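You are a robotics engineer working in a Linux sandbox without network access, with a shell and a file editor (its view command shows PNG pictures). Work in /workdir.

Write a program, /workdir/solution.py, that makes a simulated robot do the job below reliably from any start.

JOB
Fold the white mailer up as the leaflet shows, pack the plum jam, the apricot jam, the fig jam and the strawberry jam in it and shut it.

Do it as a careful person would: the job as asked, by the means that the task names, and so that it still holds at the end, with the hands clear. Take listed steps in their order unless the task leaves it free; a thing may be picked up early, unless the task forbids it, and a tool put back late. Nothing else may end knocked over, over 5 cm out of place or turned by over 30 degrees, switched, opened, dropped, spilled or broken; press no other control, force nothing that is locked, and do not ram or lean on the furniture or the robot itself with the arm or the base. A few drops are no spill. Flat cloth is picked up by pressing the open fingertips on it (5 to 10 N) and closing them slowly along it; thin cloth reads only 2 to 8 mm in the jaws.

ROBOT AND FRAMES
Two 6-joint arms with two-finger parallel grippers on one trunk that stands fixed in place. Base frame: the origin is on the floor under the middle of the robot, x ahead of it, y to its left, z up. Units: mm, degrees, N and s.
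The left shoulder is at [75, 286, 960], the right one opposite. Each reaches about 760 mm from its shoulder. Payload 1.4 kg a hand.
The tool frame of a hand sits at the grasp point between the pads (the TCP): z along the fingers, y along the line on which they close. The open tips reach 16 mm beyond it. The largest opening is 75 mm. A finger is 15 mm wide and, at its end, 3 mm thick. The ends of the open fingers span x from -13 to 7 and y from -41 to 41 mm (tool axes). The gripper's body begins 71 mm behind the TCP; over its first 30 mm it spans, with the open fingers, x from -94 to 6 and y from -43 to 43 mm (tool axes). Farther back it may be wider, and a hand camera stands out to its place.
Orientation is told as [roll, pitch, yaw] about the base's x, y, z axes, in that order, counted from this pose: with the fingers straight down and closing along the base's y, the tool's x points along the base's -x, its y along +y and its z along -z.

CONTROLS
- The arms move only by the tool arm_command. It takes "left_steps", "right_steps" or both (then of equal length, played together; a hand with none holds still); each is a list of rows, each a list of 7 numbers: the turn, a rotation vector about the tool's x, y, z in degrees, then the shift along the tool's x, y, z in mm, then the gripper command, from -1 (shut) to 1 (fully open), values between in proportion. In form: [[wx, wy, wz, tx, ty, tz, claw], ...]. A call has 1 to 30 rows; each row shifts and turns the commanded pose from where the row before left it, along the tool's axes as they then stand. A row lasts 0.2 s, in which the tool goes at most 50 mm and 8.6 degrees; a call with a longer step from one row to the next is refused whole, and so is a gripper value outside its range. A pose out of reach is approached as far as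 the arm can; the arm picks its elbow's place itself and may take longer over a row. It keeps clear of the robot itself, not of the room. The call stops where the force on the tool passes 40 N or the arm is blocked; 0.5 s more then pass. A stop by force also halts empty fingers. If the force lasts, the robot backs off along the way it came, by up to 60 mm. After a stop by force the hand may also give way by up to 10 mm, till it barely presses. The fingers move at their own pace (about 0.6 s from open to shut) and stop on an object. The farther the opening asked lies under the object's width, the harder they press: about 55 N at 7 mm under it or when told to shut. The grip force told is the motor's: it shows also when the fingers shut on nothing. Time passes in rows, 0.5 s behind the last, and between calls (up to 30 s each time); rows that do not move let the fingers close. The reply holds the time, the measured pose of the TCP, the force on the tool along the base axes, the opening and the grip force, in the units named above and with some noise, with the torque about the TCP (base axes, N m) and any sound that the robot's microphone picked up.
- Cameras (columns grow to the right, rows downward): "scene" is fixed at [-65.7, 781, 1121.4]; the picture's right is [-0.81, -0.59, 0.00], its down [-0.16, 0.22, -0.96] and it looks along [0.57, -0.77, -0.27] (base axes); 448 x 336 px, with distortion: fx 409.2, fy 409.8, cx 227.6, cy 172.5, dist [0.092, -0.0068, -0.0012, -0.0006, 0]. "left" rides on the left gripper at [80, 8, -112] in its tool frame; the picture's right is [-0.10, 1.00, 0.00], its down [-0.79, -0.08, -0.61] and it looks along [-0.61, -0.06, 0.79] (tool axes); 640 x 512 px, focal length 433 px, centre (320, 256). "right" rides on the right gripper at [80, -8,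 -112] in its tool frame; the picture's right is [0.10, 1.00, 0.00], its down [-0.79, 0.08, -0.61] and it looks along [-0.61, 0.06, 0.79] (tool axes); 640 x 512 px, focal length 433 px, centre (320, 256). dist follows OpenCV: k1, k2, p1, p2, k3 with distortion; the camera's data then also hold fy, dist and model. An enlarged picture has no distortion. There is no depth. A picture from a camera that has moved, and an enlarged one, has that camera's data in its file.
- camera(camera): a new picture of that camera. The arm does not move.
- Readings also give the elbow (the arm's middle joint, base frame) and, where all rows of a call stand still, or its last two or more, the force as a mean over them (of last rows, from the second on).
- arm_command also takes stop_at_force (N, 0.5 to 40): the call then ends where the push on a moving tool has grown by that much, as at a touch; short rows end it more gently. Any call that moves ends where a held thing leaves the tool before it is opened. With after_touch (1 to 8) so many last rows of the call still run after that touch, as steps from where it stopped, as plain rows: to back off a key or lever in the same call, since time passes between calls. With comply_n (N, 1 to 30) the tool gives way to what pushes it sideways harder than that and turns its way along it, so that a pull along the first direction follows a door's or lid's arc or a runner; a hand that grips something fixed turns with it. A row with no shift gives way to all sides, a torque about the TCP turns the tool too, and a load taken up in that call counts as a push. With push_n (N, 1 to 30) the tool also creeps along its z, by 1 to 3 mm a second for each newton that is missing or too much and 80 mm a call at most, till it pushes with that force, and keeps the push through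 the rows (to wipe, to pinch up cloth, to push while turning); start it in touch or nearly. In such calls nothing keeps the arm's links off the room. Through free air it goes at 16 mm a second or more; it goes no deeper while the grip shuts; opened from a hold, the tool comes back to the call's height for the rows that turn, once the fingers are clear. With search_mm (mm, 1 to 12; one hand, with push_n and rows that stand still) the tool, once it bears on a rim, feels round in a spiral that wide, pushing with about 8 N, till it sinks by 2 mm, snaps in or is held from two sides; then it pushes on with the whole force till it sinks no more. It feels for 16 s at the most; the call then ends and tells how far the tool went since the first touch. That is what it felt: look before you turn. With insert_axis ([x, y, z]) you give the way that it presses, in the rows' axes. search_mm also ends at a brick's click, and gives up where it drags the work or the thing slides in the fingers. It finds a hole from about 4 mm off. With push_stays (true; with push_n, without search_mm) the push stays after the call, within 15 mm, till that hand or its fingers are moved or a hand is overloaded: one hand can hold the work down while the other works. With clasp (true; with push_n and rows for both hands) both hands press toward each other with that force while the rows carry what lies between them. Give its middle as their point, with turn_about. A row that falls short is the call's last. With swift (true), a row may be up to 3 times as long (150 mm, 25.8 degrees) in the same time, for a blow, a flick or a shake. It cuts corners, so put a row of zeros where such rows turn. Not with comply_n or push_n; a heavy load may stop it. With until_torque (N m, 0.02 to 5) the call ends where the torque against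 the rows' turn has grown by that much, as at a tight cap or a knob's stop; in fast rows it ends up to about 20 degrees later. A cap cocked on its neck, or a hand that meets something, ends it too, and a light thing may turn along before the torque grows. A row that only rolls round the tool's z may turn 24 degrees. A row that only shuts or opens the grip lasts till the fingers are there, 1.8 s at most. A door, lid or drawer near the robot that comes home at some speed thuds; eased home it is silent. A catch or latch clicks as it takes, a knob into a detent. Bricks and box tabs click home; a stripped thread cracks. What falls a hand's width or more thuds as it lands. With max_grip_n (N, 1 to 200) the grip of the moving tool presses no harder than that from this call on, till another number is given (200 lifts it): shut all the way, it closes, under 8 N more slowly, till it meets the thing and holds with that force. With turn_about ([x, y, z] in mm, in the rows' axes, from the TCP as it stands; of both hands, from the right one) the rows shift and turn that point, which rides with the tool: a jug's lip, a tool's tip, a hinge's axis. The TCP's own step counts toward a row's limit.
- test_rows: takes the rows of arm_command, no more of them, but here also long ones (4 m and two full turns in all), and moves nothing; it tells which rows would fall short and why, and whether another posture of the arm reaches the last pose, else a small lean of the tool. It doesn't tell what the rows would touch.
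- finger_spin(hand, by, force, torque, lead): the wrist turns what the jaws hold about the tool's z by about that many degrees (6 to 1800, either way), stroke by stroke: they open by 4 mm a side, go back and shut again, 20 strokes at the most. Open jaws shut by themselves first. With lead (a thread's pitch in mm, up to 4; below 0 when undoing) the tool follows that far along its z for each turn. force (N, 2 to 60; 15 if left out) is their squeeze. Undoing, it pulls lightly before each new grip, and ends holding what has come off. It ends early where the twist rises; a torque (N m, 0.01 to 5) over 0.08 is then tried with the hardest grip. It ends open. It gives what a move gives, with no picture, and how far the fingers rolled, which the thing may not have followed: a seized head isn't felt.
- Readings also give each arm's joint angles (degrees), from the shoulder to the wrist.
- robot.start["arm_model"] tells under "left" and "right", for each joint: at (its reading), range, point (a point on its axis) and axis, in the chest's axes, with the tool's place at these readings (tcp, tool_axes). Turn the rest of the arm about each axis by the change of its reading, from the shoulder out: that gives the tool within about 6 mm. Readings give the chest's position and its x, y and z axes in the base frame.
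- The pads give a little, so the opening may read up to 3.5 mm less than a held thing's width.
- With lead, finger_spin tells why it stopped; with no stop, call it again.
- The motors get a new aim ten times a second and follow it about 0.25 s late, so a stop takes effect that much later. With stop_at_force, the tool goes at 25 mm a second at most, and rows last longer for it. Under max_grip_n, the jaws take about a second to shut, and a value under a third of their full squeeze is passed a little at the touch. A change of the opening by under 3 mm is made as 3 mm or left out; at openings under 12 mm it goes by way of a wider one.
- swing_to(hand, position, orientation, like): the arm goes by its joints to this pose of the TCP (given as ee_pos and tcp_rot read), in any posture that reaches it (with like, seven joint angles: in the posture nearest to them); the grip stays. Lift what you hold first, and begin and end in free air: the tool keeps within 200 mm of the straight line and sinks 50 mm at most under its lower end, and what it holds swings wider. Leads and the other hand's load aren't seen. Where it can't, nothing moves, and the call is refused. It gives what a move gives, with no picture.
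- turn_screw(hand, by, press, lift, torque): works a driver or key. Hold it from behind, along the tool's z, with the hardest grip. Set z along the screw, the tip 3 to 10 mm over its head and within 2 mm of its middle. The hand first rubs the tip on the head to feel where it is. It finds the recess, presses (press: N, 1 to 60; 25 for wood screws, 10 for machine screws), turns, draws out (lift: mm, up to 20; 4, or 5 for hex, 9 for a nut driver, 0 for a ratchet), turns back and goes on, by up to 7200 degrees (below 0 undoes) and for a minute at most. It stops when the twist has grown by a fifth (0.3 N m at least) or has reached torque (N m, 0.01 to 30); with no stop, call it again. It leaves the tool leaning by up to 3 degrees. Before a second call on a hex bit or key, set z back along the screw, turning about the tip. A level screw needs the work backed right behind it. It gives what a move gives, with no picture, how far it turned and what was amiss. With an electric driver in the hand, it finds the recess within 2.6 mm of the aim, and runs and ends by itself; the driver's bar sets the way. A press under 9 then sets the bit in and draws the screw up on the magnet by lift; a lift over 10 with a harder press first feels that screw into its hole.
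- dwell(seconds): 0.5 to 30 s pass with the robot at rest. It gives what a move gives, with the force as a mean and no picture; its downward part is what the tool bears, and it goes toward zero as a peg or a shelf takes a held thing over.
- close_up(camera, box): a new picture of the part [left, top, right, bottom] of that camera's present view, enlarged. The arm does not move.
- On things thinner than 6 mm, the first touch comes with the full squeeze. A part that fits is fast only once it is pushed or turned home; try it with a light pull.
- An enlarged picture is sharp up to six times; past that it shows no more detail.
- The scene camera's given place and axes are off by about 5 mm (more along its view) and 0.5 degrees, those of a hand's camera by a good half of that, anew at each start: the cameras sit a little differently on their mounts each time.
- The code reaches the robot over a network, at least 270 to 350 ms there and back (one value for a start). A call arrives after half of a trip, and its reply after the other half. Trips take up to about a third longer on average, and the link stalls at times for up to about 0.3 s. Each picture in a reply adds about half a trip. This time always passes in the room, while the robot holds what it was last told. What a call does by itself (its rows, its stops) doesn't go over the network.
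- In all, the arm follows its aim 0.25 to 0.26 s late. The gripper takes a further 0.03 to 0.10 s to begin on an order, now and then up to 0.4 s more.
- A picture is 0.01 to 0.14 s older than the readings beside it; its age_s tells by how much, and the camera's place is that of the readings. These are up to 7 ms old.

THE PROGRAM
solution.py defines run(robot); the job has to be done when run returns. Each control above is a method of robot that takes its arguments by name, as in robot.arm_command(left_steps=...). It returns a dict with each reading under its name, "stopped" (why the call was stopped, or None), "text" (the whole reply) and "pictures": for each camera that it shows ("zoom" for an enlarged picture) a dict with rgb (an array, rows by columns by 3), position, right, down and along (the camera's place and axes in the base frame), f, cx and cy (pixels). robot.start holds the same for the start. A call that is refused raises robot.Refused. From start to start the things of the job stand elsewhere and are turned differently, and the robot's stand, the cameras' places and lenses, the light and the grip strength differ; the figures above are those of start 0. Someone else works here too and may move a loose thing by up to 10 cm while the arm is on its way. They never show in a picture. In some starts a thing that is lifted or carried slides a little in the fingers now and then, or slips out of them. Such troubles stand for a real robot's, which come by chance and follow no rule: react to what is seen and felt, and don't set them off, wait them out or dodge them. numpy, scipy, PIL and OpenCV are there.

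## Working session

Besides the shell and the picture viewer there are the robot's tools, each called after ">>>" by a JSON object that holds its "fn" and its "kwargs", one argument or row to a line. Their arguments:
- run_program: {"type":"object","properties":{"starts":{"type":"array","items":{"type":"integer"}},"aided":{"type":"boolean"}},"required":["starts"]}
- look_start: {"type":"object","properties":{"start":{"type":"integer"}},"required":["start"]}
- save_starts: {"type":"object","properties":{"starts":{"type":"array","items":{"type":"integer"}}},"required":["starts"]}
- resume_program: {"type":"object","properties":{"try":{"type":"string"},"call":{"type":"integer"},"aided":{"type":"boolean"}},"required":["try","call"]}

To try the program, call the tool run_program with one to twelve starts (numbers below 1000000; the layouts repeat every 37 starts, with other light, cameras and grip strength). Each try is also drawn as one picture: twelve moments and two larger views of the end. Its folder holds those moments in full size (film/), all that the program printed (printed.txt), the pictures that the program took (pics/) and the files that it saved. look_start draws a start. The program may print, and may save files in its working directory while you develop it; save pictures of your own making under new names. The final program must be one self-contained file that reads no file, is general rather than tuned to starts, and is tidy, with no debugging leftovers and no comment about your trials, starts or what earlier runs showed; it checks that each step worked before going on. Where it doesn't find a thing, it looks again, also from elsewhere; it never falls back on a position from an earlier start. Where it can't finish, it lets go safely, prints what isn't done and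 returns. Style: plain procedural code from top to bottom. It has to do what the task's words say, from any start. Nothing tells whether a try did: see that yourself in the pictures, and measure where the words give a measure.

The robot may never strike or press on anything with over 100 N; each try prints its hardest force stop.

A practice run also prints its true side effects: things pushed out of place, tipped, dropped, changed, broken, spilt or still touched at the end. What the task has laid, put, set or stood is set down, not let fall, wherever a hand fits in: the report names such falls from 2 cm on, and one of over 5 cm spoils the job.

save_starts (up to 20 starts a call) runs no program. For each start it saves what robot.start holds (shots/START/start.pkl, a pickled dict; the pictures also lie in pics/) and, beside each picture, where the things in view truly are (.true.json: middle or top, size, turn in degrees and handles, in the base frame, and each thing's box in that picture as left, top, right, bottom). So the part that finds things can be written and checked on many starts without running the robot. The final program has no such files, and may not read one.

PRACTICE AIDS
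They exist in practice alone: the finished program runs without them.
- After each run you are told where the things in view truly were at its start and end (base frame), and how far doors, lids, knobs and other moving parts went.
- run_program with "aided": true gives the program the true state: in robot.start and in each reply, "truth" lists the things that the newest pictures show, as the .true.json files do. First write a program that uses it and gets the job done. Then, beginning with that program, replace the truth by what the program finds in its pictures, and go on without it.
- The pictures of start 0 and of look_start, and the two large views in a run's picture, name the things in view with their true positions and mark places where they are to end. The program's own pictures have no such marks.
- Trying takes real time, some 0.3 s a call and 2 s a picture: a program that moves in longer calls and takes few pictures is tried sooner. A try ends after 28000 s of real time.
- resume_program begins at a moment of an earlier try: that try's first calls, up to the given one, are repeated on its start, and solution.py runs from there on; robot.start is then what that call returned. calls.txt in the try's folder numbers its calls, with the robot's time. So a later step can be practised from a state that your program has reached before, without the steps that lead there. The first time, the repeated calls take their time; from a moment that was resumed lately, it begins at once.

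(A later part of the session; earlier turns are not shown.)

```bash
cd /workdir && ls && wc -l src/*.py && ls dev && cat dev/mk.sh
```

```text
__pycache__
dev
pics
runs
shots
solution.py
src
start0
summ.py
  149 src/a_geo.py
   98 src/b_card.py
  387 src/c_est.py
  261 src/d_move.py
  203 src/e_find.py
  163 src/f_place.py
  504 src/g_fold.py
  243 src/h_pack.py
 2008 total
base.py
bf.py
bf2.py
bw.sh
cal1.py
cal2.py
cal3.py
card.py
comp.py
dry.py
e1.py
e10.py
e11.py
e2.py
e3.py
e4.py
e5.py
e6.py
e7.py
e8.py
e9.py
edges.py
ftest.py
g.sh
h.py
j.py
j2.py
jdata.py
jev2.py
jev3.py
jev4.py
jev5.py
jeval.py
jtest.py
jz.py
kin.py
kinfit.py
l.sh
last.sh
lay.py
layouts.py
lt.sh
map.py
mk.sh
mont.py
off.py
ov.py
p27.py
r.py
rect.py
roll.sh
s.py
s_old.py
src_079
src_081
src_093
src_old
src_v2
t1.py
t2.py
t3.py
t4.py
t5.py
top.py
vfit.py
views.py
vis0.py
vtest.py
x.py
#!/bin/bash
cd /workdir; cat src/[a-y]_*.py dev/h.py "$@" > solution.py; python3 -m py_compile solution.py
```

```bash
cd /workdir && cat src/h_pack.py
```

```text
# ---------------------------------------------------------------- packing

SEATS = [(29, 32), (29, -32), (-22, 32), (-22, -32)]


def jar_point(place, R, grip, shut=False, press=0):
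    """A way point with the pads round a jar whose lid is at this place."""
    return aim((np.asarray(place) - 15 * UP - R @ [-3, 0, 6], R), grip, [0, 0, -press], shut=shut)


def seat_point(slant, seat, z, grip=44, shut=True, press=0):
    """The jar over its seat in the mailer; on its way down it keeps off the back wall."""
    u = seat[0] - 12 * (seat[0] > 0 and z > 15)
    return jar_point(world([u, seat[1], CARD + 46 + z]), box_frame(S.x)[1] @ tool_axes(0, 0, slant), grip, shut, press)


def plan_packing():
    seats = easiest('right', seat_point, [(abs(slant - 22) / 4, slant) for slant in range(14, 35, 4)],
                    lambda P: [P(seat, z) for seat in SEATS for z in (0, 80)])
    return SimpleNamespace(score=min(seats.score, plan_lid().score + 5))


def plan_jar(jar, seat):
    def point(option, z, grip, shut=False, press=0):
        azimuth = outward('right', jar) + option[1]
        return jar_point(jar + z * UP, tool_axes(azimuth, azimuth, option[0]), grip, shut, press)

    options = [(abs(slant - 22) / 4 + abs(yaw) / 15, (slant, yaw)) for slant in range(14, 47, 4) for yaw in (0, -20, 20, -40, 40)]
    return easiest('right', point, options, lambda P: [P(0, 62), P(80, 62)], further=lambda P: [seat_point(P.args[0][0], seat, z) for z in (0, 80)])


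def holds_jar():
    return 38 < gap('right') < 50


def set_down(point):
    """Lowers the jar by point(height) till something bears it, and opens the jaws."""
    move('right', [point(14)], 12, 2)
    free = S.reading['right_contact_force'][2]
    for z in (10, 7, 4, 1, -1.5, -4, -6.5):
        move('right', [point(z)], 4, 2)
        if S.reading['right_contact_force'][2] > free + 7:
            break
    S.carrying = False
    move('right', [point(z + 1, 54, False)], 15, 2, 200)
    move('right', [point(14, 54, False), point(75, 54, False)], 15, 2)


def pack_jar(_):
    """Takes the farthest jar and stands it on the next free seat, the back row first."""
    if len(S.jars) + S.packed < 4:
        find_jars(4 - S.packed)
    if not S.packed:
        placed_for(PACKING_PLACE, plan_packing, 105)
    S.jars.sort(key=lambda jar: np.linalg.norm(jar - [60, -300]))
    jar, seat = np.array([*S.jars.pop(), JAR_TOP]), SEATS[S.packed]
    plan = plan_jar(jar, seat)
    P, over_seat = plan.point, partial(seat_point, plan.option[0], seat)
    park('left')
    go('right', P(60, 75), rest=2)
    lid = lid_near(look('right'), jar)
    if lid is None:
        raise Upset('the jar is no longer there')
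    jar[:] = lid
    move('right', [P(45, 62), P(0, 62)], 15, 1, 200)
    move('right', [P(0, 44, True)], 15, 3, 35)
    if not holds_jar():
        raise Upset('the jaws missed the jar')
    S.carrying = True
    try:
        move('right', [P(80, 44, True)], 15, 0)
        approach('right', lambda: over_seat(80))
        if not holds_jar():
            raise Upset('the jar has slipped out')
        move('right', [over_seat(70), over_seat(16)], 12, 0)
        set_down(over_seat)
    except Upset:
        if S.carrying and holds_jar():
            move('right', [shifted(S.aim['right'], UP * max(P(80, 44).p[2] - S.aim['right'].p[2], 0))], 15)
            go('right', P(80, 44, True))
            set_down(lambda z, grip=44, shut=True: P(z, grip, shut))
        raise
    finally:
        S.carrying = False
    if not lids_in(look('right'), world([*seat, 0]), 22):
        raise Upset('the jar does not stand on its seat')
    S.packed += 1


def pack():
    until(lambda: S.packed == 4, pack_jar, 'not all the jars are in the mailer', 10)


# ---------------------------------------------------------------- shutting

# Points of the frame that is printed on the outside of the lid, each with the way across its line.
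FRAME = np.array([(220, v, -CARD / 2, 1, 0, 0) for v in range(-55, 56, 3)]
                 + [(u, 66 * s, -CARD / 2, 0, 1, 0) for u in range(170, 211, 4) for s in (1, -1)])

LID_POSTURES = [(abs(slant) / 5 + abs(v) / 20, (flip, slant, v)) for flip in (1, -1) for slant in range(-40, 41, 8) for v in (-20, 0, 20)]
# How the tuck flap is pinched in and lowered behind the front wall: the lid's angle, where it is touched, and the tuck's crease.
TUCKING = [(120, 72, 70), (121, 70, 90), (123, 68, 110), (126, 66, 126), (130, 66, 135), (140, 66, 135), (150, 66, 133), (158, 66, 121)]


def lid_point(option, angle, radius, tilt=0, force=0, out=0, ahead=0, grip=75, tuck=None):
    """A way point with one fingertip on the lid, which stands at this angle to the level; 180 is shut.

    With tuck, the other fingertip is on the tuck flap and holds its crease at that angle.
    """
    flip, slant, v = option

    def along(direction):
        return np.array([cos(direction), 0, sin(direction)])

    hinge = np.array([57.5, v, 64.5])
    tip = hinge + radius * along(angle) + (1.4 + out) * along(angle - 90) + ahead * along(270 - tilt)
    if tuck is not None:
        span = hinge + 110.5 * along(angle) + np.interp(tuck, [70, 130], [44, 35]) * along(angle + tuck) + 1.4 * along(angle + tuck - 90) - tip
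        tilt, grip = np.degrees(np.arctan2(span[2], -span[0])), min(np.linalg.norm(span), 75)
    return at(tip, rot([0, tilt, 0]) @ rot([slant, 0, 0]) @ tool_axes(90 * flip), grip, -flip, force * along(angle + 90))


def plan_lid():
    start = min(90 + fold('lid'), 50)
    return easiest('left', lid_point, LID_POSTURES, lambda P: [P(start, 122, 40, 0, 9, -60), P(start, 122, 40, 0, 9, 24), P(180, 95, out=115)],
                   further=lambda P: [P(50, 112, 40, ahead=24), P(90, 92, 27), P(120, 74, tuck=52), P(158, 66, tuck=117), P(180, 95, -8)])


def frame_support(x, view):
    """How well the frame that is printed on the lid shows where this state has it."""
    steps = np.arange(-4.0, 4.1, 0.5)
    points = (FRAME[:, None, :3] + steps[:, None] * FRAME[:, None, 3:]).reshape(-1, 3)
    pixels = project(view, camera_pose(x, view), on_panels(panel_poses(x), np.full(len(points), family('lid')[0]), points))
    bright = sample(view.tones[..., 0], pixels).reshape(len(FRAME), -1)
    line = np.clip((np.minimum(bright[:, :-8], bright[:, 8:]) - bright[:, 4:-4]) / 0.1, 0, 1) * (1 - 0.25 * np.abs(steps[4:-4]))
    return np.sum((line.max(axis=1) - 0.2) * sample(view.clear, pixels).reshape(len(FRAME), -1).min(axis=1))


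def check_lid():
    """Sees how far the lid is shut. That takes several views, as a lid that is shut shows few edges of its own.

    Between the views the lid counts as standing, so that the hand keeps clear of it.
    """
    angles, scores = np.r_[-80.0:70:3, 70:94], []
    expect(FOLD['lid'], 25, 50)
    for view in views_of('left', world([0, 0, 40]), [(*posture[:3], posture[3] + 30) for posture in SURVEY]):
        expect(FOLD['lid'], 88, 40)
        if see(view):
            states = [np.where(np.arange(len(S.x)) == FOLD['lid'], angle, S.x) for angle in angles]
            scores.append([support(x, view) + 4 * frame_support(x, view) for x in states])
        if len(scores) == 3:
            return expect(FOLD['lid'], angles[np.argmax(np.sum(scores, axis=0))], 2)
        expect(FOLD['lid'], 25, 50)
    raise Upset('the lid cannot be made out')


def reopen_lid():
    """Pushes a half-open lid back by the edge of its tuck flap, which gives both creases their spring again."""
    def point(option, u, z):
        flip, slant, v = option
        return at([u, v, z], rot([0, 30, 0]) @ rot([slant, 0, 0]) @ tool_axes(90 * flip))

    P = easiest('left', point, LID_POSTURES, lambda P: [P(-105, 170), P(-105, 118)], further=lambda P: [P(55, 118), P(-40, 175)]).point
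    approach('left', lambda: P(-105, 170))
    doubt([FOLD['lid'], FOLD['tuck']], 35)
    move('left', [P(-105, 118), P(55, 118), P(55, 118), P(-60, 118), P(-75, 175)], 12, 2)
    for name, angle in (('lid', 10), ('tuck', 75)):
        expect(FOLD[name], angle, 20)
    survey('left', ['lid'])


def shut_lid(attempt):
    """Hooks the lid, swings it over, guides the tuck flap in behind the front wall and presses the lid home.

    The tuck flap loses its spring if it is pinched far, so it is pinched harder only after it has missed.
    """
    if 22 < fold('lid') < 70:
        reopen_lid()
    P, start = plan_lid().point, 90 + fold('lid')
    if start < 50:
        approach('left', lambda: P(start, 122, 40, 0, 9, -60))
        move('left', [P(start, 122, 40, 0, 9, 24), P(start, 112, 40, 0, ahead=24)], 15)
        move('left', [P(angle, 112, 40, ahead=24) for angle in np.linspace(start, 50, 5)], 12)
    else:
        approach('left', lambda: P(start, 92, np.interp(start, [60, 90, 125, 160], [38, 27, 27, -8]), 0, 12, -80))
    doubt(FOLD['lid'], 50)
    if start < 160:
        first = np.clip(start + 2, 120, 140)
        swung = [P(angle, 93, tilt) for angle, tilt in ((60, 38), (75, 32), (90, 27), (105, 26), (116, 32)) if angle > start - 15]
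        move('left', swung + [P(first, 74, tuck=52)], 11)
        tucking = [P(max(angle, first), radius, tuck=tuck + 5 * attempt * (tuck > 120)) for angle, radius, tuck in TUCKING]
        move('left', tucking[:5], 6, 3)
        move('left', tucking[5:], 6, 2)
        move('left', [P(163, 70, -17, 3, grip=51), P(167, 77, -10, 4, grip=61)], 6, 0)
    move('left', [P(170, 85, -8, 4), P(175, 92, -8, 6)], 8, 2)
    move('left', [P(181, 95, -8, 12)], 8, 3)
    move('left', [P(180, 95, -8, 0, 10), P(180, 95, -8, 0, 70), P(180, 95, 0, 0, 115)], 12, 2)
    check_lid()


def shut():
    until(lambda: fold('lid') > 88.5, shut_lid, 'the lid does not stay shut')


# ---------------------------------------------------------------- the job

def begin(robot):
    S.robot, S.reading = robot, robot.start
    begin_estimate()
    S.joints, S.way = {hand: read_joints(hand) for hand in SIDE}, {hand: np.zeros(6) for hand in SIDE}
    S.aim = {hand: aim(true_pose(hand), 75) for hand in SIDE}
    S.command, S.reckoned, S.holding, S.locked, S.pressed = {}, {}, {}, set(), set()
    S.edge, S.far, S.tray, S.jars = 140, 2000, None, []
    S.packed, S.carrying, S.clicked = 0, False, False
    for hand in SIDE:
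        forget_aim(hand)


def find_things(_):
    """Finds the blank, the table's edge and the jars, and learns the errors of the arms on the way."""
    locate(LIKELY)
    for hand in SIDE:
        calibrate(hand)
    S.edge = find_table_edge()
    S.far = max(card_points(S.x)[:, 0].max() + 25, S.edge + 445)
    find_jars(4)
    S.tray = tray_under(S.jars)


def look_round():
    until(lambda: S.tray is not None, find_things, 'the arms cannot look round', 3)


def run(robot):
    begin(robot)
    steps = [(look_round, 'finding the things'), (fold_up, 'folding the mailer up'), (pack, 'packing the jars'), (shut, 'shutting the lid')]
    try:
        while steps:
            steps[0][0]()
            steps.pop(0)
    except (Upset, Unfinished, robot.Refused) as trouble:
        print(f'Stopped because {trouble}. Not done: ' + ', '.join(what for _, what in steps) + '.')
    clear_hands()
```

```bash
cd /workdir && cat src/a_geo.py src/e_find.py src/f_place.py
```

```text
"""Folds a roll-end mailer from its flat blank, packs four jars of jam in it and shuts it.

Units are mm, degrees and N. A pose is a pair (TCP position, tool axes).
"""
import re
from functools import partial
from itertools import product
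from types import SimpleNamespace

import cv2
import numpy as np
from scipy.spatial.distance import cdist

TABLE = 770.0
SIDE = {'left': 1, 'right': -1}
OTHER = {'left': 'right', 'right': 'left'}
UP = np.array([0.0, 0.0, 1.0])
S = SimpleNamespace()


class Upset(Exception):
    """A stroke went wrong and can be tried again."""


class Unfinished(Exception):
    """A step of the job could not be done."""


# ---------------------------------------------------------------- geometry

def sin(angle):
    return np.sin(np.radians(angle))


def cos(angle):
    return np.cos(np.radians(angle))


def rot(vector):
    return cv2.Rodrigues(np.radians(np.asarray(vector, float)))[0]


def cross(a, b):
    return np.array([a[1] * b[2] - a[2] * b[1], a[2] * b[0] - a[0] * b[2], a[0] * b[1] - a[1] * b[0]])


def rot_vector(R):
    return np.degrees(cv2.Rodrigues(R)[0][:, 0])


def heading(azimuth):
    return np.array([cos(azimuth), sin(azimuth), 0.0])


def wrapped(angle):
    return (angle + 180.0) % 360.0 - 180.0


def tool_axes(yaw, toward=0.0, lean=0.0):
    """The tool points down, is turned by yaw, then leans till its fingers point toward an azimuth."""
    return rot(lean * heading(toward - 90)) @ rot(yaw * UP) @ np.diag([-1.0, 1.0, -1.0])


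def roll_pitch_yaw(R):
    M = R @ tool_axes(0)
    return np.degrees([np.arctan2(M[2, 1], M[2, 2]), -np.arcsin(M[2, 0]), np.arctan2(M[1, 0], M[0, 0])])


# ---------------------------------------------------------------- the arms

JOINT_LOW = np.array([-148.0, -88, 2, -88, 2, -118])
JOINT_HIGH = np.array([173.0, 118, 175, 88, 178, 118])
JOINT_STIFFNESS = np.array([300.0, 330, 260, 14, 14, 8])    # N m / rad, motor and gears together
MOTOR_GIVE = np.array([0.12, 0.12, 0.15, 3.7, 4.3, 6.3])     # degrees / N m
FRICTION_LAG = np.array([0.08, 0.18, 0.25, 0.6, 0.4, 0.25])
TIP = 16.0
FINGER_BALLS = np.array([(1, 2, 11, 5), (-4, 3, -3, 8), (-2, 5, -18, 8), (-18, 5, -18, 8), (-6, 9, -38, 12), (-30, 9, -38, 12),
                         (-8, 12, -55, 14), (-48, 12, -55, 14)], float)
BODY_BALLS = np.array([(x, y, -81, 15) for x in (-79, -56, -32, -9) for y in (-28, 0, 28)]
                      + [(x, y, -82, 11) for x in (-58, -27) for y in (-49, 49)] + [(-44, 0, z, 30) for z in (-115, -150, -185)]
                      + [(15, 3, -133, 8), (45, 6, -126, 8), (80, 8, -112, 19)], float)
FINGERS = 2 * len(FINGER_BALLS)


def joints_for(hand, p, R):
    """The joint angles of a pose, and the reach that is to spare there."""
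    s = SIDE[hand]
    z = R[:, 2]
    wrist = p - 166.3 * z - 44.0 * R[:, 0] - [60, 300 * s, 960]
    azimuth = np.arctan2(wrist[1], wrist[0])
    out = heading(np.degrees(azimuth))
    pitch = np.arctan2(-z[2], z @ out)
    swing = np.arcsin(np.clip(z @ cross(UP, out), -1, 1))
    back = -(out * np.sin(pitch) + UP * np.cos(pitch))
    roll = np.arctan2(cross(back, R[:, 0]) @ z, back @ R[:, 0])
    r, h = wrist @ out - 20 - 74 * np.cos(pitch), wrist[2] + 74 * np.sin(pitch)
    upper, fore = 264.0, 252.24
    d = np.clip(np.hypot(r, h), 30, upper + fore - 1e-6)
    shoulder = np.arctan2(r, h) - np.arccos((upper ** 2 + d ** 2 - fore ** 2) / (2 * upper * d))
    elbow = np.pi - np.arccos((upper ** 2 + fore ** 2 - d ** 2) / (2 * upper * fore)) + np.arctan2(60, 245)
    q = [-s * azimuth, shoulder, elbow, pitch - shoulder - elbow + np.pi / 2, np.pi / 2 + s * swing, -s * roll]
    return np.degrees(q), upper + fore - np.hypot(r, h)


def margin(hand, p, R):
    q, spare = joints_for(hand, p, R)
    return min(np.min(q - JOINT_LOW), np.min(JOINT_HIGH - q), spare)


def chain(hand, q):
    """The pose at these joint angles, with each joint's axis and a point on it."""
    s = SIDE[hand]
    offsets = ([60, 300 * s, 960], [20, 0, 0], [0, 0, 264], [245, 0, 60], [74, 0, 0], [0, 0, 0])
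    own_axes = ([0, 0, -s], [0, 1, 0], [0, 1, 0], [0, 1, 0], [0, 0, s], [-s, 0, 0])
    p, A, points, axes = np.zeros(3), np.eye(3), [], []
    for offset, axis, angle in zip(offsets, np.array(own_axes, float), q - [0, 0, 90, 0, 90, 0]):
        p = p + A @ offset
        points.append(p)
        axes.append(A @ axis)
        A = A @ rot(axis * angle)
    R = A @ [[0, 0, 1], [0, 1, 0], [-1, 0, 0]]
    return p + R @ [44, 0, 166.3], R, np.array(points), np.array(axes)


def torques(points, axes, at, force):
    """The joint torques in N m that a force at a point gives."""
    return np.sum(axes * np.cross(at - points, force), axis=1) / 1000


def gravity(hand, q):
    p, R, points, axes = chain(hand, q)
    masses = ((1.0, points[2], 1), (0.8, points[3], 2), (0.4, points[4], 3), (0.7, p + R @ [-44, 0, -100], 5))
    return sum(torques(points, axes, at, -9.81 * m * UP) * (np.arange(6) <= last) for m, at, last in masses)


def bulk(hand, p, R, opening):
    """Rows of (x, y, z, radius): balls that fill the fingers, then the gripper and its camera, then the forearm."""
    finger = FINGER_BALLS + [0, opening / 2, 0, 0]
    own = np.r_[finger, finger * [1, -1, 1, 1], BODY_BALLS * [1, SIDE[hand], 1, 1]]
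    elbow, wrist, knuckle = chain(hand, joints_for(hand, p, R)[0])[2][2:5]
    arm = np.r_[np.linspace(knuckle, wrist, 3), np.linspace(wrist, elbow, 7)[1:]]
    return np.r_[np.c_[p + own[:, :3] @ R.T, own[:, 3]], np.c_[arm, np.full(len(arm), 35.0)]]


def outward(hand, point):
    """The azimuth from the arm's foot to a point."""
    return np.degrees(np.arctan2(point[1] - 300 * SIDE[hand], point[0] - 60))


# ---------------------------------------------------------------- finding things

JAR_TOP = TABLE + 52
LID_RADIUS = 18.8
LIKELY = [(420, 200), (420, 320), (400, 70), (520, 200), (320, 200)]
SURVEY = [(0, 0, 15, 310), (70, 0, 20, 290), (-70, 0, 20, 290), (0, 0, 35, 290), (60, 80, 25, 290), (-60, -80, 25, 290), (0, 0, 0, 330)]


def vantage(hand, target, yaw, toward, lean, distance):
    """The way point from which the camera sees the target just beyond the fingertips, or nearly; angles count from outward."""
    azimuth = outward(hand, target)
    R = tool_axes(azimuth + yaw, azimuth + toward, lean)
    for nearer in range(0, 160, 20):
        p = target - nearer * heading(azimuth) - R @ (np.array([80, 0, -111]) + distance * np.array([-0.44, 0, 0.9]))
        if margin(hand, p, R) > 4 and room(hand, aim((p, R), 75), card_points(S.x), other_hand(hand), 0) > 15:
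            return aim((p, R), 75)
    return None


def views_of(hand, target, postures):
    """Takes a picture of the target from each of these postures that can be had."""
    for posture in postures:
        point = vantage(hand, target, *posture)
        if point is not None:
            go(hand, point, rest=2)
            yield look(hand)


def follow(view):
    """Fits a view near the estimate, or farther off in case the mailer has been moved."""
    return best_fit(view, [(S.x[BOX], 20, 6), (S.x[BOX], 60, 12), (S.x[BOX], 135, 30)])


def see(view):
    """Follows the mailer in a view after it has been handled."""
    doubt(BOX, (4, 4, 1.5))
    for name, k in FOLD.items():
        if abs(fold(name)) > 10 and name not in S.locked:
            S.P[k, k] = max(S.P[k, k], 2.5 ** 2)
    return follow(view)


def survey(hand, names=()):
    """Looks from above, and then from elsewhere, till the mailer and the angles of these creases have been seen."""
    if OTHER[hand] not in S.holding:
        park(OTHER[hand])
    for view in views_of(hand, world([40, 0, 20]), SURVEY):
        if see(view) and all(spread(name) < 5 for name in names):
            return
    raise Upset('the mailer cannot be made out')


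def check(hand, angles):
    """Sees what a stroke has made of these creases, which should now be near these angles."""
    for name, angle in angles.items():
        expect(FOLD[name], angle, 30)
    if not see(look(hand)) or any(spread(name) > 5 for name in angles):
        survey(hand, angles)


def approach(hand, start):
    """Goes to where a stroke starts, and makes sure from there that the mailer is where it was planned for."""
    if OTHER[hand] not in S.holding:
        park(OTHER[hand])
    planned = start()
    go(hand, planned, rest=2)
    if not see(look(hand)):
        survey(hand)
        go(hand, start())
    if np.linalg.norm(start().p - planned.p) > 25:
        raise Upset('the mailer has been moved')


def locate(targets):
    """Looks for the mailer at these places, whichever way it may lie, and takes the way that two views bear out best."""
    park('right')
    for target in targets:
        views = list(views_of('left', np.array([*target, TABLE]), [(0, 0, 5, 370), (70, 0, 15, 350)]))
        x, P, found = S.x, S.P, [(60, S.x, S.P)]
        for azimuth in range(0, 360 * bool(views), 40):
            S.x, S.P = x.copy(), P.copy()
            expect(BOX, (*target, azimuth), (200, 200, 90))
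            if fit_view(views[0], 170, 20) > 0.5 and all(fit_view(view, 40, 8) > 0.5 for view in views[1:]):
                found.append((sum(support(S.x, view) for view in views), S.x, S.P))
        _, S.x, S.P = max(found, key=lambda fit: fit[0])
        if S.x is not x:
            S.x[BOX[2]] = wrapped(S.x[BOX[2]])
            return
    raise Unfinished('the mailer was not found')


def calibrate(hand):
    """Learns the arm's errors by looking at the flat blank in several postures."""
    middle = world([20, 0, 0])
    middle[0] = np.clip(middle[0], 380, 450)
    if hand == 'left':
        postures = [(80, 0, 15, 240), (60, 90, 25, 240), (0, -90, 25, 240), (-80, 0, 10, 260), (-70, -90, 20, 220), (0, 90, 25, 220),
                    (0, 180, 10, 240), (0, 0, 25, 240)]
    else:
        middle[1] = min(middle[1] - 50, 200)
        postures = [(0, 0, 20, 300), (-90, 0, 30, 240), (-90, 0, 42, 220), (-50, 20, 35, 240), (50, -20, 35, 240), (90, 0, 38, 240)]
    park(OTHER[hand])
    views = [view for view in views_of(hand, middle, postures) if follow(view)]
    if len(views) < 3:
        raise Unfinished(f'the {hand} camera does not show the blank')
    fit_fingertips(views)


def table_edge_in(view):
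    """The x of the farthest line across the bare table at which the colour changes for good, or 0 if there is none."""
    xs = np.arange(120.0, S.x[BOX[0]] - 40, 2)
    x, y = np.meshgrid(xs, np.arange(-500.0, 700, 4))
    grid = np.dstack([x, y, np.full_like(x, TABLE)])
    bare = cdist(grid.reshape(-1, 3), card_points(S.x)[::3]).min(axis=1).reshape(x.shape) > 16
    pixels = project(view, camera_pose(S.x, view), grid)
    tones, seen = sample(view.tones, pixels) / [0.35, 0.2], bare & (sample(view.clear, pixels) > 0.99)
    steps = [np.abs(np.roll(tones, k, axis=1) - np.roll(tones, -k, axis=1)).max(axis=2) for k in (2, 4)]
    seen = np.roll(seen, 4, axis=1) & np.roll(seen, -4, axis=1)
    shares = np.sum(np.clip(np.min(steps, axis=0), 0, 1) * seen, axis=0) / np.maximum(seen.sum(axis=0), 35)
    return xs[4:-4][shares[4:-4] > 0.85].max(initial=0)


def find_table_edge():
    """The x of the table's near edge, looked for on both sides of the blank."""
    edges = []
    for hand, s in SIDE.items():
        park(OTHER[hand])
        for x, yaw in ((230, 90), (310, 70)):
            target = np.array([x, S.x[BOX[1]] + 150 if s > 0 else -130, TABLE])
            edges += map(table_edge_in, views_of(hand, target, [(s * yaw, 0, 5, 320)]))
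    return max(edges, default=0) or card_points(S.x)[:, 0].min() + 30


def lid_scores(view, middle, half):
    """A level millimetre grid round a point, and how much each of its places looks like the middle of an even, yellow disc."""
    steps = np.arange(-half - 32.0, half + 33)
    grid = np.stack(np.broadcast_arrays(middle[0] + steps, middle[1] + steps[:, None], middle[2]), axis=2)
    pixels = project(view, camera_pose(S.x, view), grid)
    colours = cv2.GaussianBlur(np.log(sample(view.rgb.astype(np.float32), pixels) + 12), (0, 0), 0.8)
    seen = sample(view.clear, pixels) > 0.99
    dy, dx = np.gradient(colours, axis=(0, 1))
    slope = np.mean((dx + 1j * dy) ** 2, axis=2)
    edge, yellow = np.abs(slope) / (np.abs(slope) + 0.025 ** 2), colours @ [-0.7, 1, -0.3]
    spokes = np.arange(-30, 31) + 1j * np.arange(-30, 31)[:, None]
    rim, disc, around = np.exp(-(np.abs(spokes) - LID_RADIUS) ** 2), np.abs(spokes) < 16, np.abs(np.abs(spokes) - 26) < 3

    def total(image, weights):
        return cv2.filter2D(np.float32(image * seen), -1, np.float32(weights), borderType=cv2.BORDER_CONSTANT)

    def mean(image, weights):
        return total(image, weights) / np.maximum(total(1, weights), 0.1 * weights.sum())

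    roundness = sum(total(edge * wave(k * np.angle(slope)), rim * wave(2 * k * np.angle(spokes)))
                    for k in (1, 2, 3) for wave in (np.cos, np.sin)) / (3 * rim.sum())
    scores = roundness - 0.3 * mean(edge, disc) + np.clip(mean(yellow, disc) - mean(yellow, around), 0, 0.1)
    return grid[32:-32, 32:-32].reshape(-1, 3), scores[32:-32, 32:-32].ravel()


def lids_in(view, middle, half):
    """The middles of the jars' lids that a view shows within so far of a place, the clearest first."""
    (places, scores), lids = lid_scores(view, [*middle[:2], JAR_TOP], half + 18), []
    while scores.max() > 0.26:
        lids.append(places[scores.argmax()])
        scores[np.linalg.norm(places - lids[-1], axis=1) < 36] = 0
    return [lid[:2] for lid in lids if np.abs(lid[:2] - middle[:2]).max() <= half]


def lid_near(view, place):
    """The middle of the lid that a close view shows at about this place, or None. Its size there tells its height."""
    rises, found = np.arange(-20.0, 11), []
    for rise in rises:
        places, scores = lid_scores(view, [*place[:2], JAR_TOP + rise], 32)
        found.append([*places[scores.argmax()], scores.max()])
    lids, scores = np.array(found)[:, :3], np.array(found)[:, 3]
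    return np.average(lids, axis=0, weights=np.exp(scores / 0.03 - ((rises + 3) / 8) ** 2)) if scores.max() > 0.22 else None


def in_mailer(lid):
    origin, A = box_frame(S.x)
    return np.all(np.abs((lid - origin[:2]) @ A[:2, :2]) < [55, 80])


def find_jars(count):
    """Looks over the right half of the table till it has seen this many jars standing outside the mailer."""
    park('left')
    S.jars = []
    for posture in ((0, 0, 0, 300), (50, 0, 15, 300), (-50, 0, 15, 300)):
        for place in ((500, -200), (450, -320), (500, -70), (600, -200), (420, 20)):
            for view in views_of('right', np.array([*place, JAR_TOP]), [posture]):
                for lid in lids_in(view, place, 270):
                    if not in_mailer(lid) and all(np.linalg.norm(lid - jar) > 40 for jar in S.jars):
                        S.jars.append(lid)
                if len(S.jars) >= count:
                    return
    raise Unfinished(f'only {len(S.jars)} of {count} jars were found')


def tray_under(jars):
    """The middle and the axes of the square tray on which the four jars stand."""
    sides = [complex(*(a - b)) for a, b in product(jars, jars) if 60 < np.linalg.norm(a - b) < 100]
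    return np.array([*np.mean(jars, axis=0), TABLE]), rot(np.angle(sum(side ** 4 for side in sides), deg=True) / 4 * UP)


# ---------------------------------------------------------------- trying again, and putting the mailer where a stroke can be done

# The flaps that can be raised from flat: a point on the crease, the way that the flap lies from there, and its depth.
FLAPS = {('wing', 1): ((186, 76.7), 90, 51.8), ('wing', -1): ((186, -76.7), -90, 51.8), 'tuck': ((231, 0), 0, 56),
         'front': ((-57.5, 0), 180, 62.5), ('inner', 1): ((0, 158), 90, 58), ('inner', -1): ((0, -158), -90, 58)}
WINGS = [('wing', 1), ('wing', -1)]


def clear_hands():
    for hand in sorted(SIDE, key=lambda hand: hand in S.holding):
        withdraw(hand)


def recover():
    """After an upset: lets go, and sees how things stand."""
    doubt(BOX, (10, 10, 4))
    for hand in SIDE:
        try:
            clear_hands()
            return survey(hand, [name for name in CREASES if spread(name) > 20])
        except Upset:
            pass
    locate([S.x[BOX[:2]], *LIKELY])


def until(done, stroke, what, tries=4):
    """Repeats a stroke, which is told the number of the try, till its work is seen to be done."""
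    for attempt in range(tries):
        if done():
            return
        try:
            stroke(attempt)
        except Upset:
            recover()
    if not done():
        raise Unfinished(what)


def moved_with(points, place):
    """Where points that ride with the mailer come to when it is put at this place: x, y and azimuth."""
    return (points - box_frame(S.x)[0]) @ rot((place[2] - S.x[BOX[2]]) * UP).T + [*place[:2], TABLE]


def leeway(card, place, inset):
    """How far the mailer would be from other things at this place, and from coming within inset of the table's edge."""
    return min(to_things(moved_with(card, place)).min(), place[0] - S.edge - inset + 8)


def route(target):
    """Places for the mailer on its way to the target, bulging out where the straight way is not clear."""
    start, card, routes = S.x[BOX], card_points(S.x), []
    way = np.array([*(target - start)[:2], wrapped(target[2] - start[2])])
    shares = np.linspace(0, 1, int(max(abs(way[2]) / 8, np.linalg.norm(way[:2]) / 30)) + 3)[:, None]
    for bulge in ((0, 0), (0, 40), (-40, 0), (40, 0), (-40, 50), (40, 50), (0, 90), (-50, 100), (50, 100)):
        places = start + shares * way + sin(180 * shares) * [*bulge, 0]
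        routes.append((min(5, *(leeway(card, place, 30) for place in places[1:-1])) - np.hypot(*bulge) / 50, places))
    return max(routes, key=lambda pair: pair[0])[1]


def handles():
    """The flaps that stand firmly enough to drag the mailer by."""
    names = ['front'] if fold('back') > 20 else [*WINGS, 'front', 'tuck']
    return [name for name in names if 55 < fold(name) < 115]


def plan_slide(shift):
    def point(option, z=0, force=0, share=0):
        spot, yaw, lean = option
        azimuth = outward('left', world([*spot, 0])) - S.x[BOX[2]] + yaw
        result = at([*spot, CARD + z], tool_axes(azimuth, azimuth, lean), 70, 0, [0, 0, -force])
        result.p += share * shift
        return result

    options = [(abs(yaw) / 20 + abs(lean - 15) / 8 + np.hypot(spot[0] - 50, spot[1]) / 40, (spot, yaw, lean))
               for spot in product((50, 0, -35), (0, 45, -45)) for yaw in (0, -30, 30) for lean in (5, 15, 25, 35)]
    return easiest('left', point, options, lambda P: [P(0, 14), P(90)], further=lambda P: [P(0, 14, 1), P(90, 0, 1)])


def slide(target):
    """Presses the open fingertips on the flat blank and slides it toward a place; it follows them most of the way."""
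    shift = np.array([*(target - S.x[BOX[:2]]), 0])
    P = plan_slide(shift).point
    approach('left', lambda: P(90))
    move('left', [P(12), P(-1), P(0, 14)], 15, 2)
    way = [P(0, 14, 1), P(4, 0, 1), P(90, 0, 1)]
    S.x[BOX] += 0.7 * shift
    doubt(BOX, (30, 30, 10))
    move('left', way, 10)
    survey('left')


def plan_drag(hand, name, places):
    """Plans a drag through these places, or only through the first ones if the hand cannot follow so far."""
    crease, out, _ = FLAPS[name]

    def point(option, z=0, grip=2, shut=False, place=None):
        flip, slant, _ = option
        result = at([*crease, 22 + z], rot(slant * heading(out)) @ tool_axes(out + 90 * flip), grip, shut=shut)
        if place is not None:
            result.p, result.R = moved_with(result.p, place), rot((place[2] - S.x[BOX[2]]) * UP) @ result.R
        return result

    counts = {max(int(len(places) * share), 2) for share in (1, 0.75, 0.5, 0.3)}
    options = [(20 * (1 - count / len(places)) + abs(slant) / 6, (flip, slant, count))
               for flip in (1, -1) for slant in range(-36, 37, 6) for count in counts]
    return easiest(hand, point, options, lambda P: [P(0, 44), P(65, 44)],
                   further=lambda P: [P(z, place=place) for place in places[P.args[0][2] - 1:0:-2] for z in (0, 65)])


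def drag(target):
    """Drags the mailer by a standing flap toward a place, as far as one grip allows."""
    places = route(target)
    plan = max((plan_drag(hand, name, places) for hand in SIDE for name in handles()),
               key=lambda plan: plan.score + 3 * (plan.hand == 'left'))
    hand, P, places = plan.hand, plan.point, places[1:plan.option[2]]
    approach(hand, lambda: P(65, 44))
    move(hand, [P(0, 44)], 15)
    move(hand, [P(shut=True)], 15, 5, 30)
    if gap(hand) < 1.2:
        raise Upset('the jaws missed the flap')
    doubt(BOX, (30, 30, 10))
    move(hand, [P(2, shut=True, place=place) for place in places], 12, 2)
    S.x[BOX] = places[-1]
    move(hand, [P(), P(0, 40), P(0, 40), P(65, 44)], 15, 2, 200)
    check(hand, {})


def better_place(usual, planner, inset):
    """A place near the usual one at which the planner's strokes score well, or None if the present one will do."""
    x, card = S.x, card_points(S.x)
    usual = np.array([max(usual[0], S.edge + inset), *usual[1:]])

    def remoteness(place):
        return np.linalg.norm(np.array([*(place - usual)[:2], wrapped(place[2] - usual[2])]) / [45, 55, 18])

    def merit(place):
        S.x = x.copy()
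        S.x[BOX] = place
        score = min(planner().score, 11)
        S.x = x
        return score - remoteness(place)

    best, target = merit(x[BOX]) + 2.5 + min(leeway(card, x[BOX], inset), 0), None
    for steps in (product(range(-120, 121, 30), range(-120, 161, 40), range(-60, 61, 15)), product((-15, 0, 15), (-20, 0, 20), (-7, 0, 7))):
        for place in sorted((usual if target is None else target) + np.array(list(steps)), key=remoteness):
            if 11 - remoteness(place) > best and remoteness(place) < max(6 - best / 2, 3) and leeway(card, place, inset) >= 7:
                best, target = max((best, target), (merit(place), place), key=lambda pair: pair[0])
    return target


def placed_for(usual, planner, inset=45):
    """The planner's plan, after the mailer has been dragged to a better place for it if need be."""
    for _ in range(4):
        target = better_place(usual, planner, inset) if handles() else None
        if target is None:
            break
        drag(target)
    plan = planner()
    if plan.score <= -15:
        raise Upset('a stroke cannot be reached')
    return plan
```

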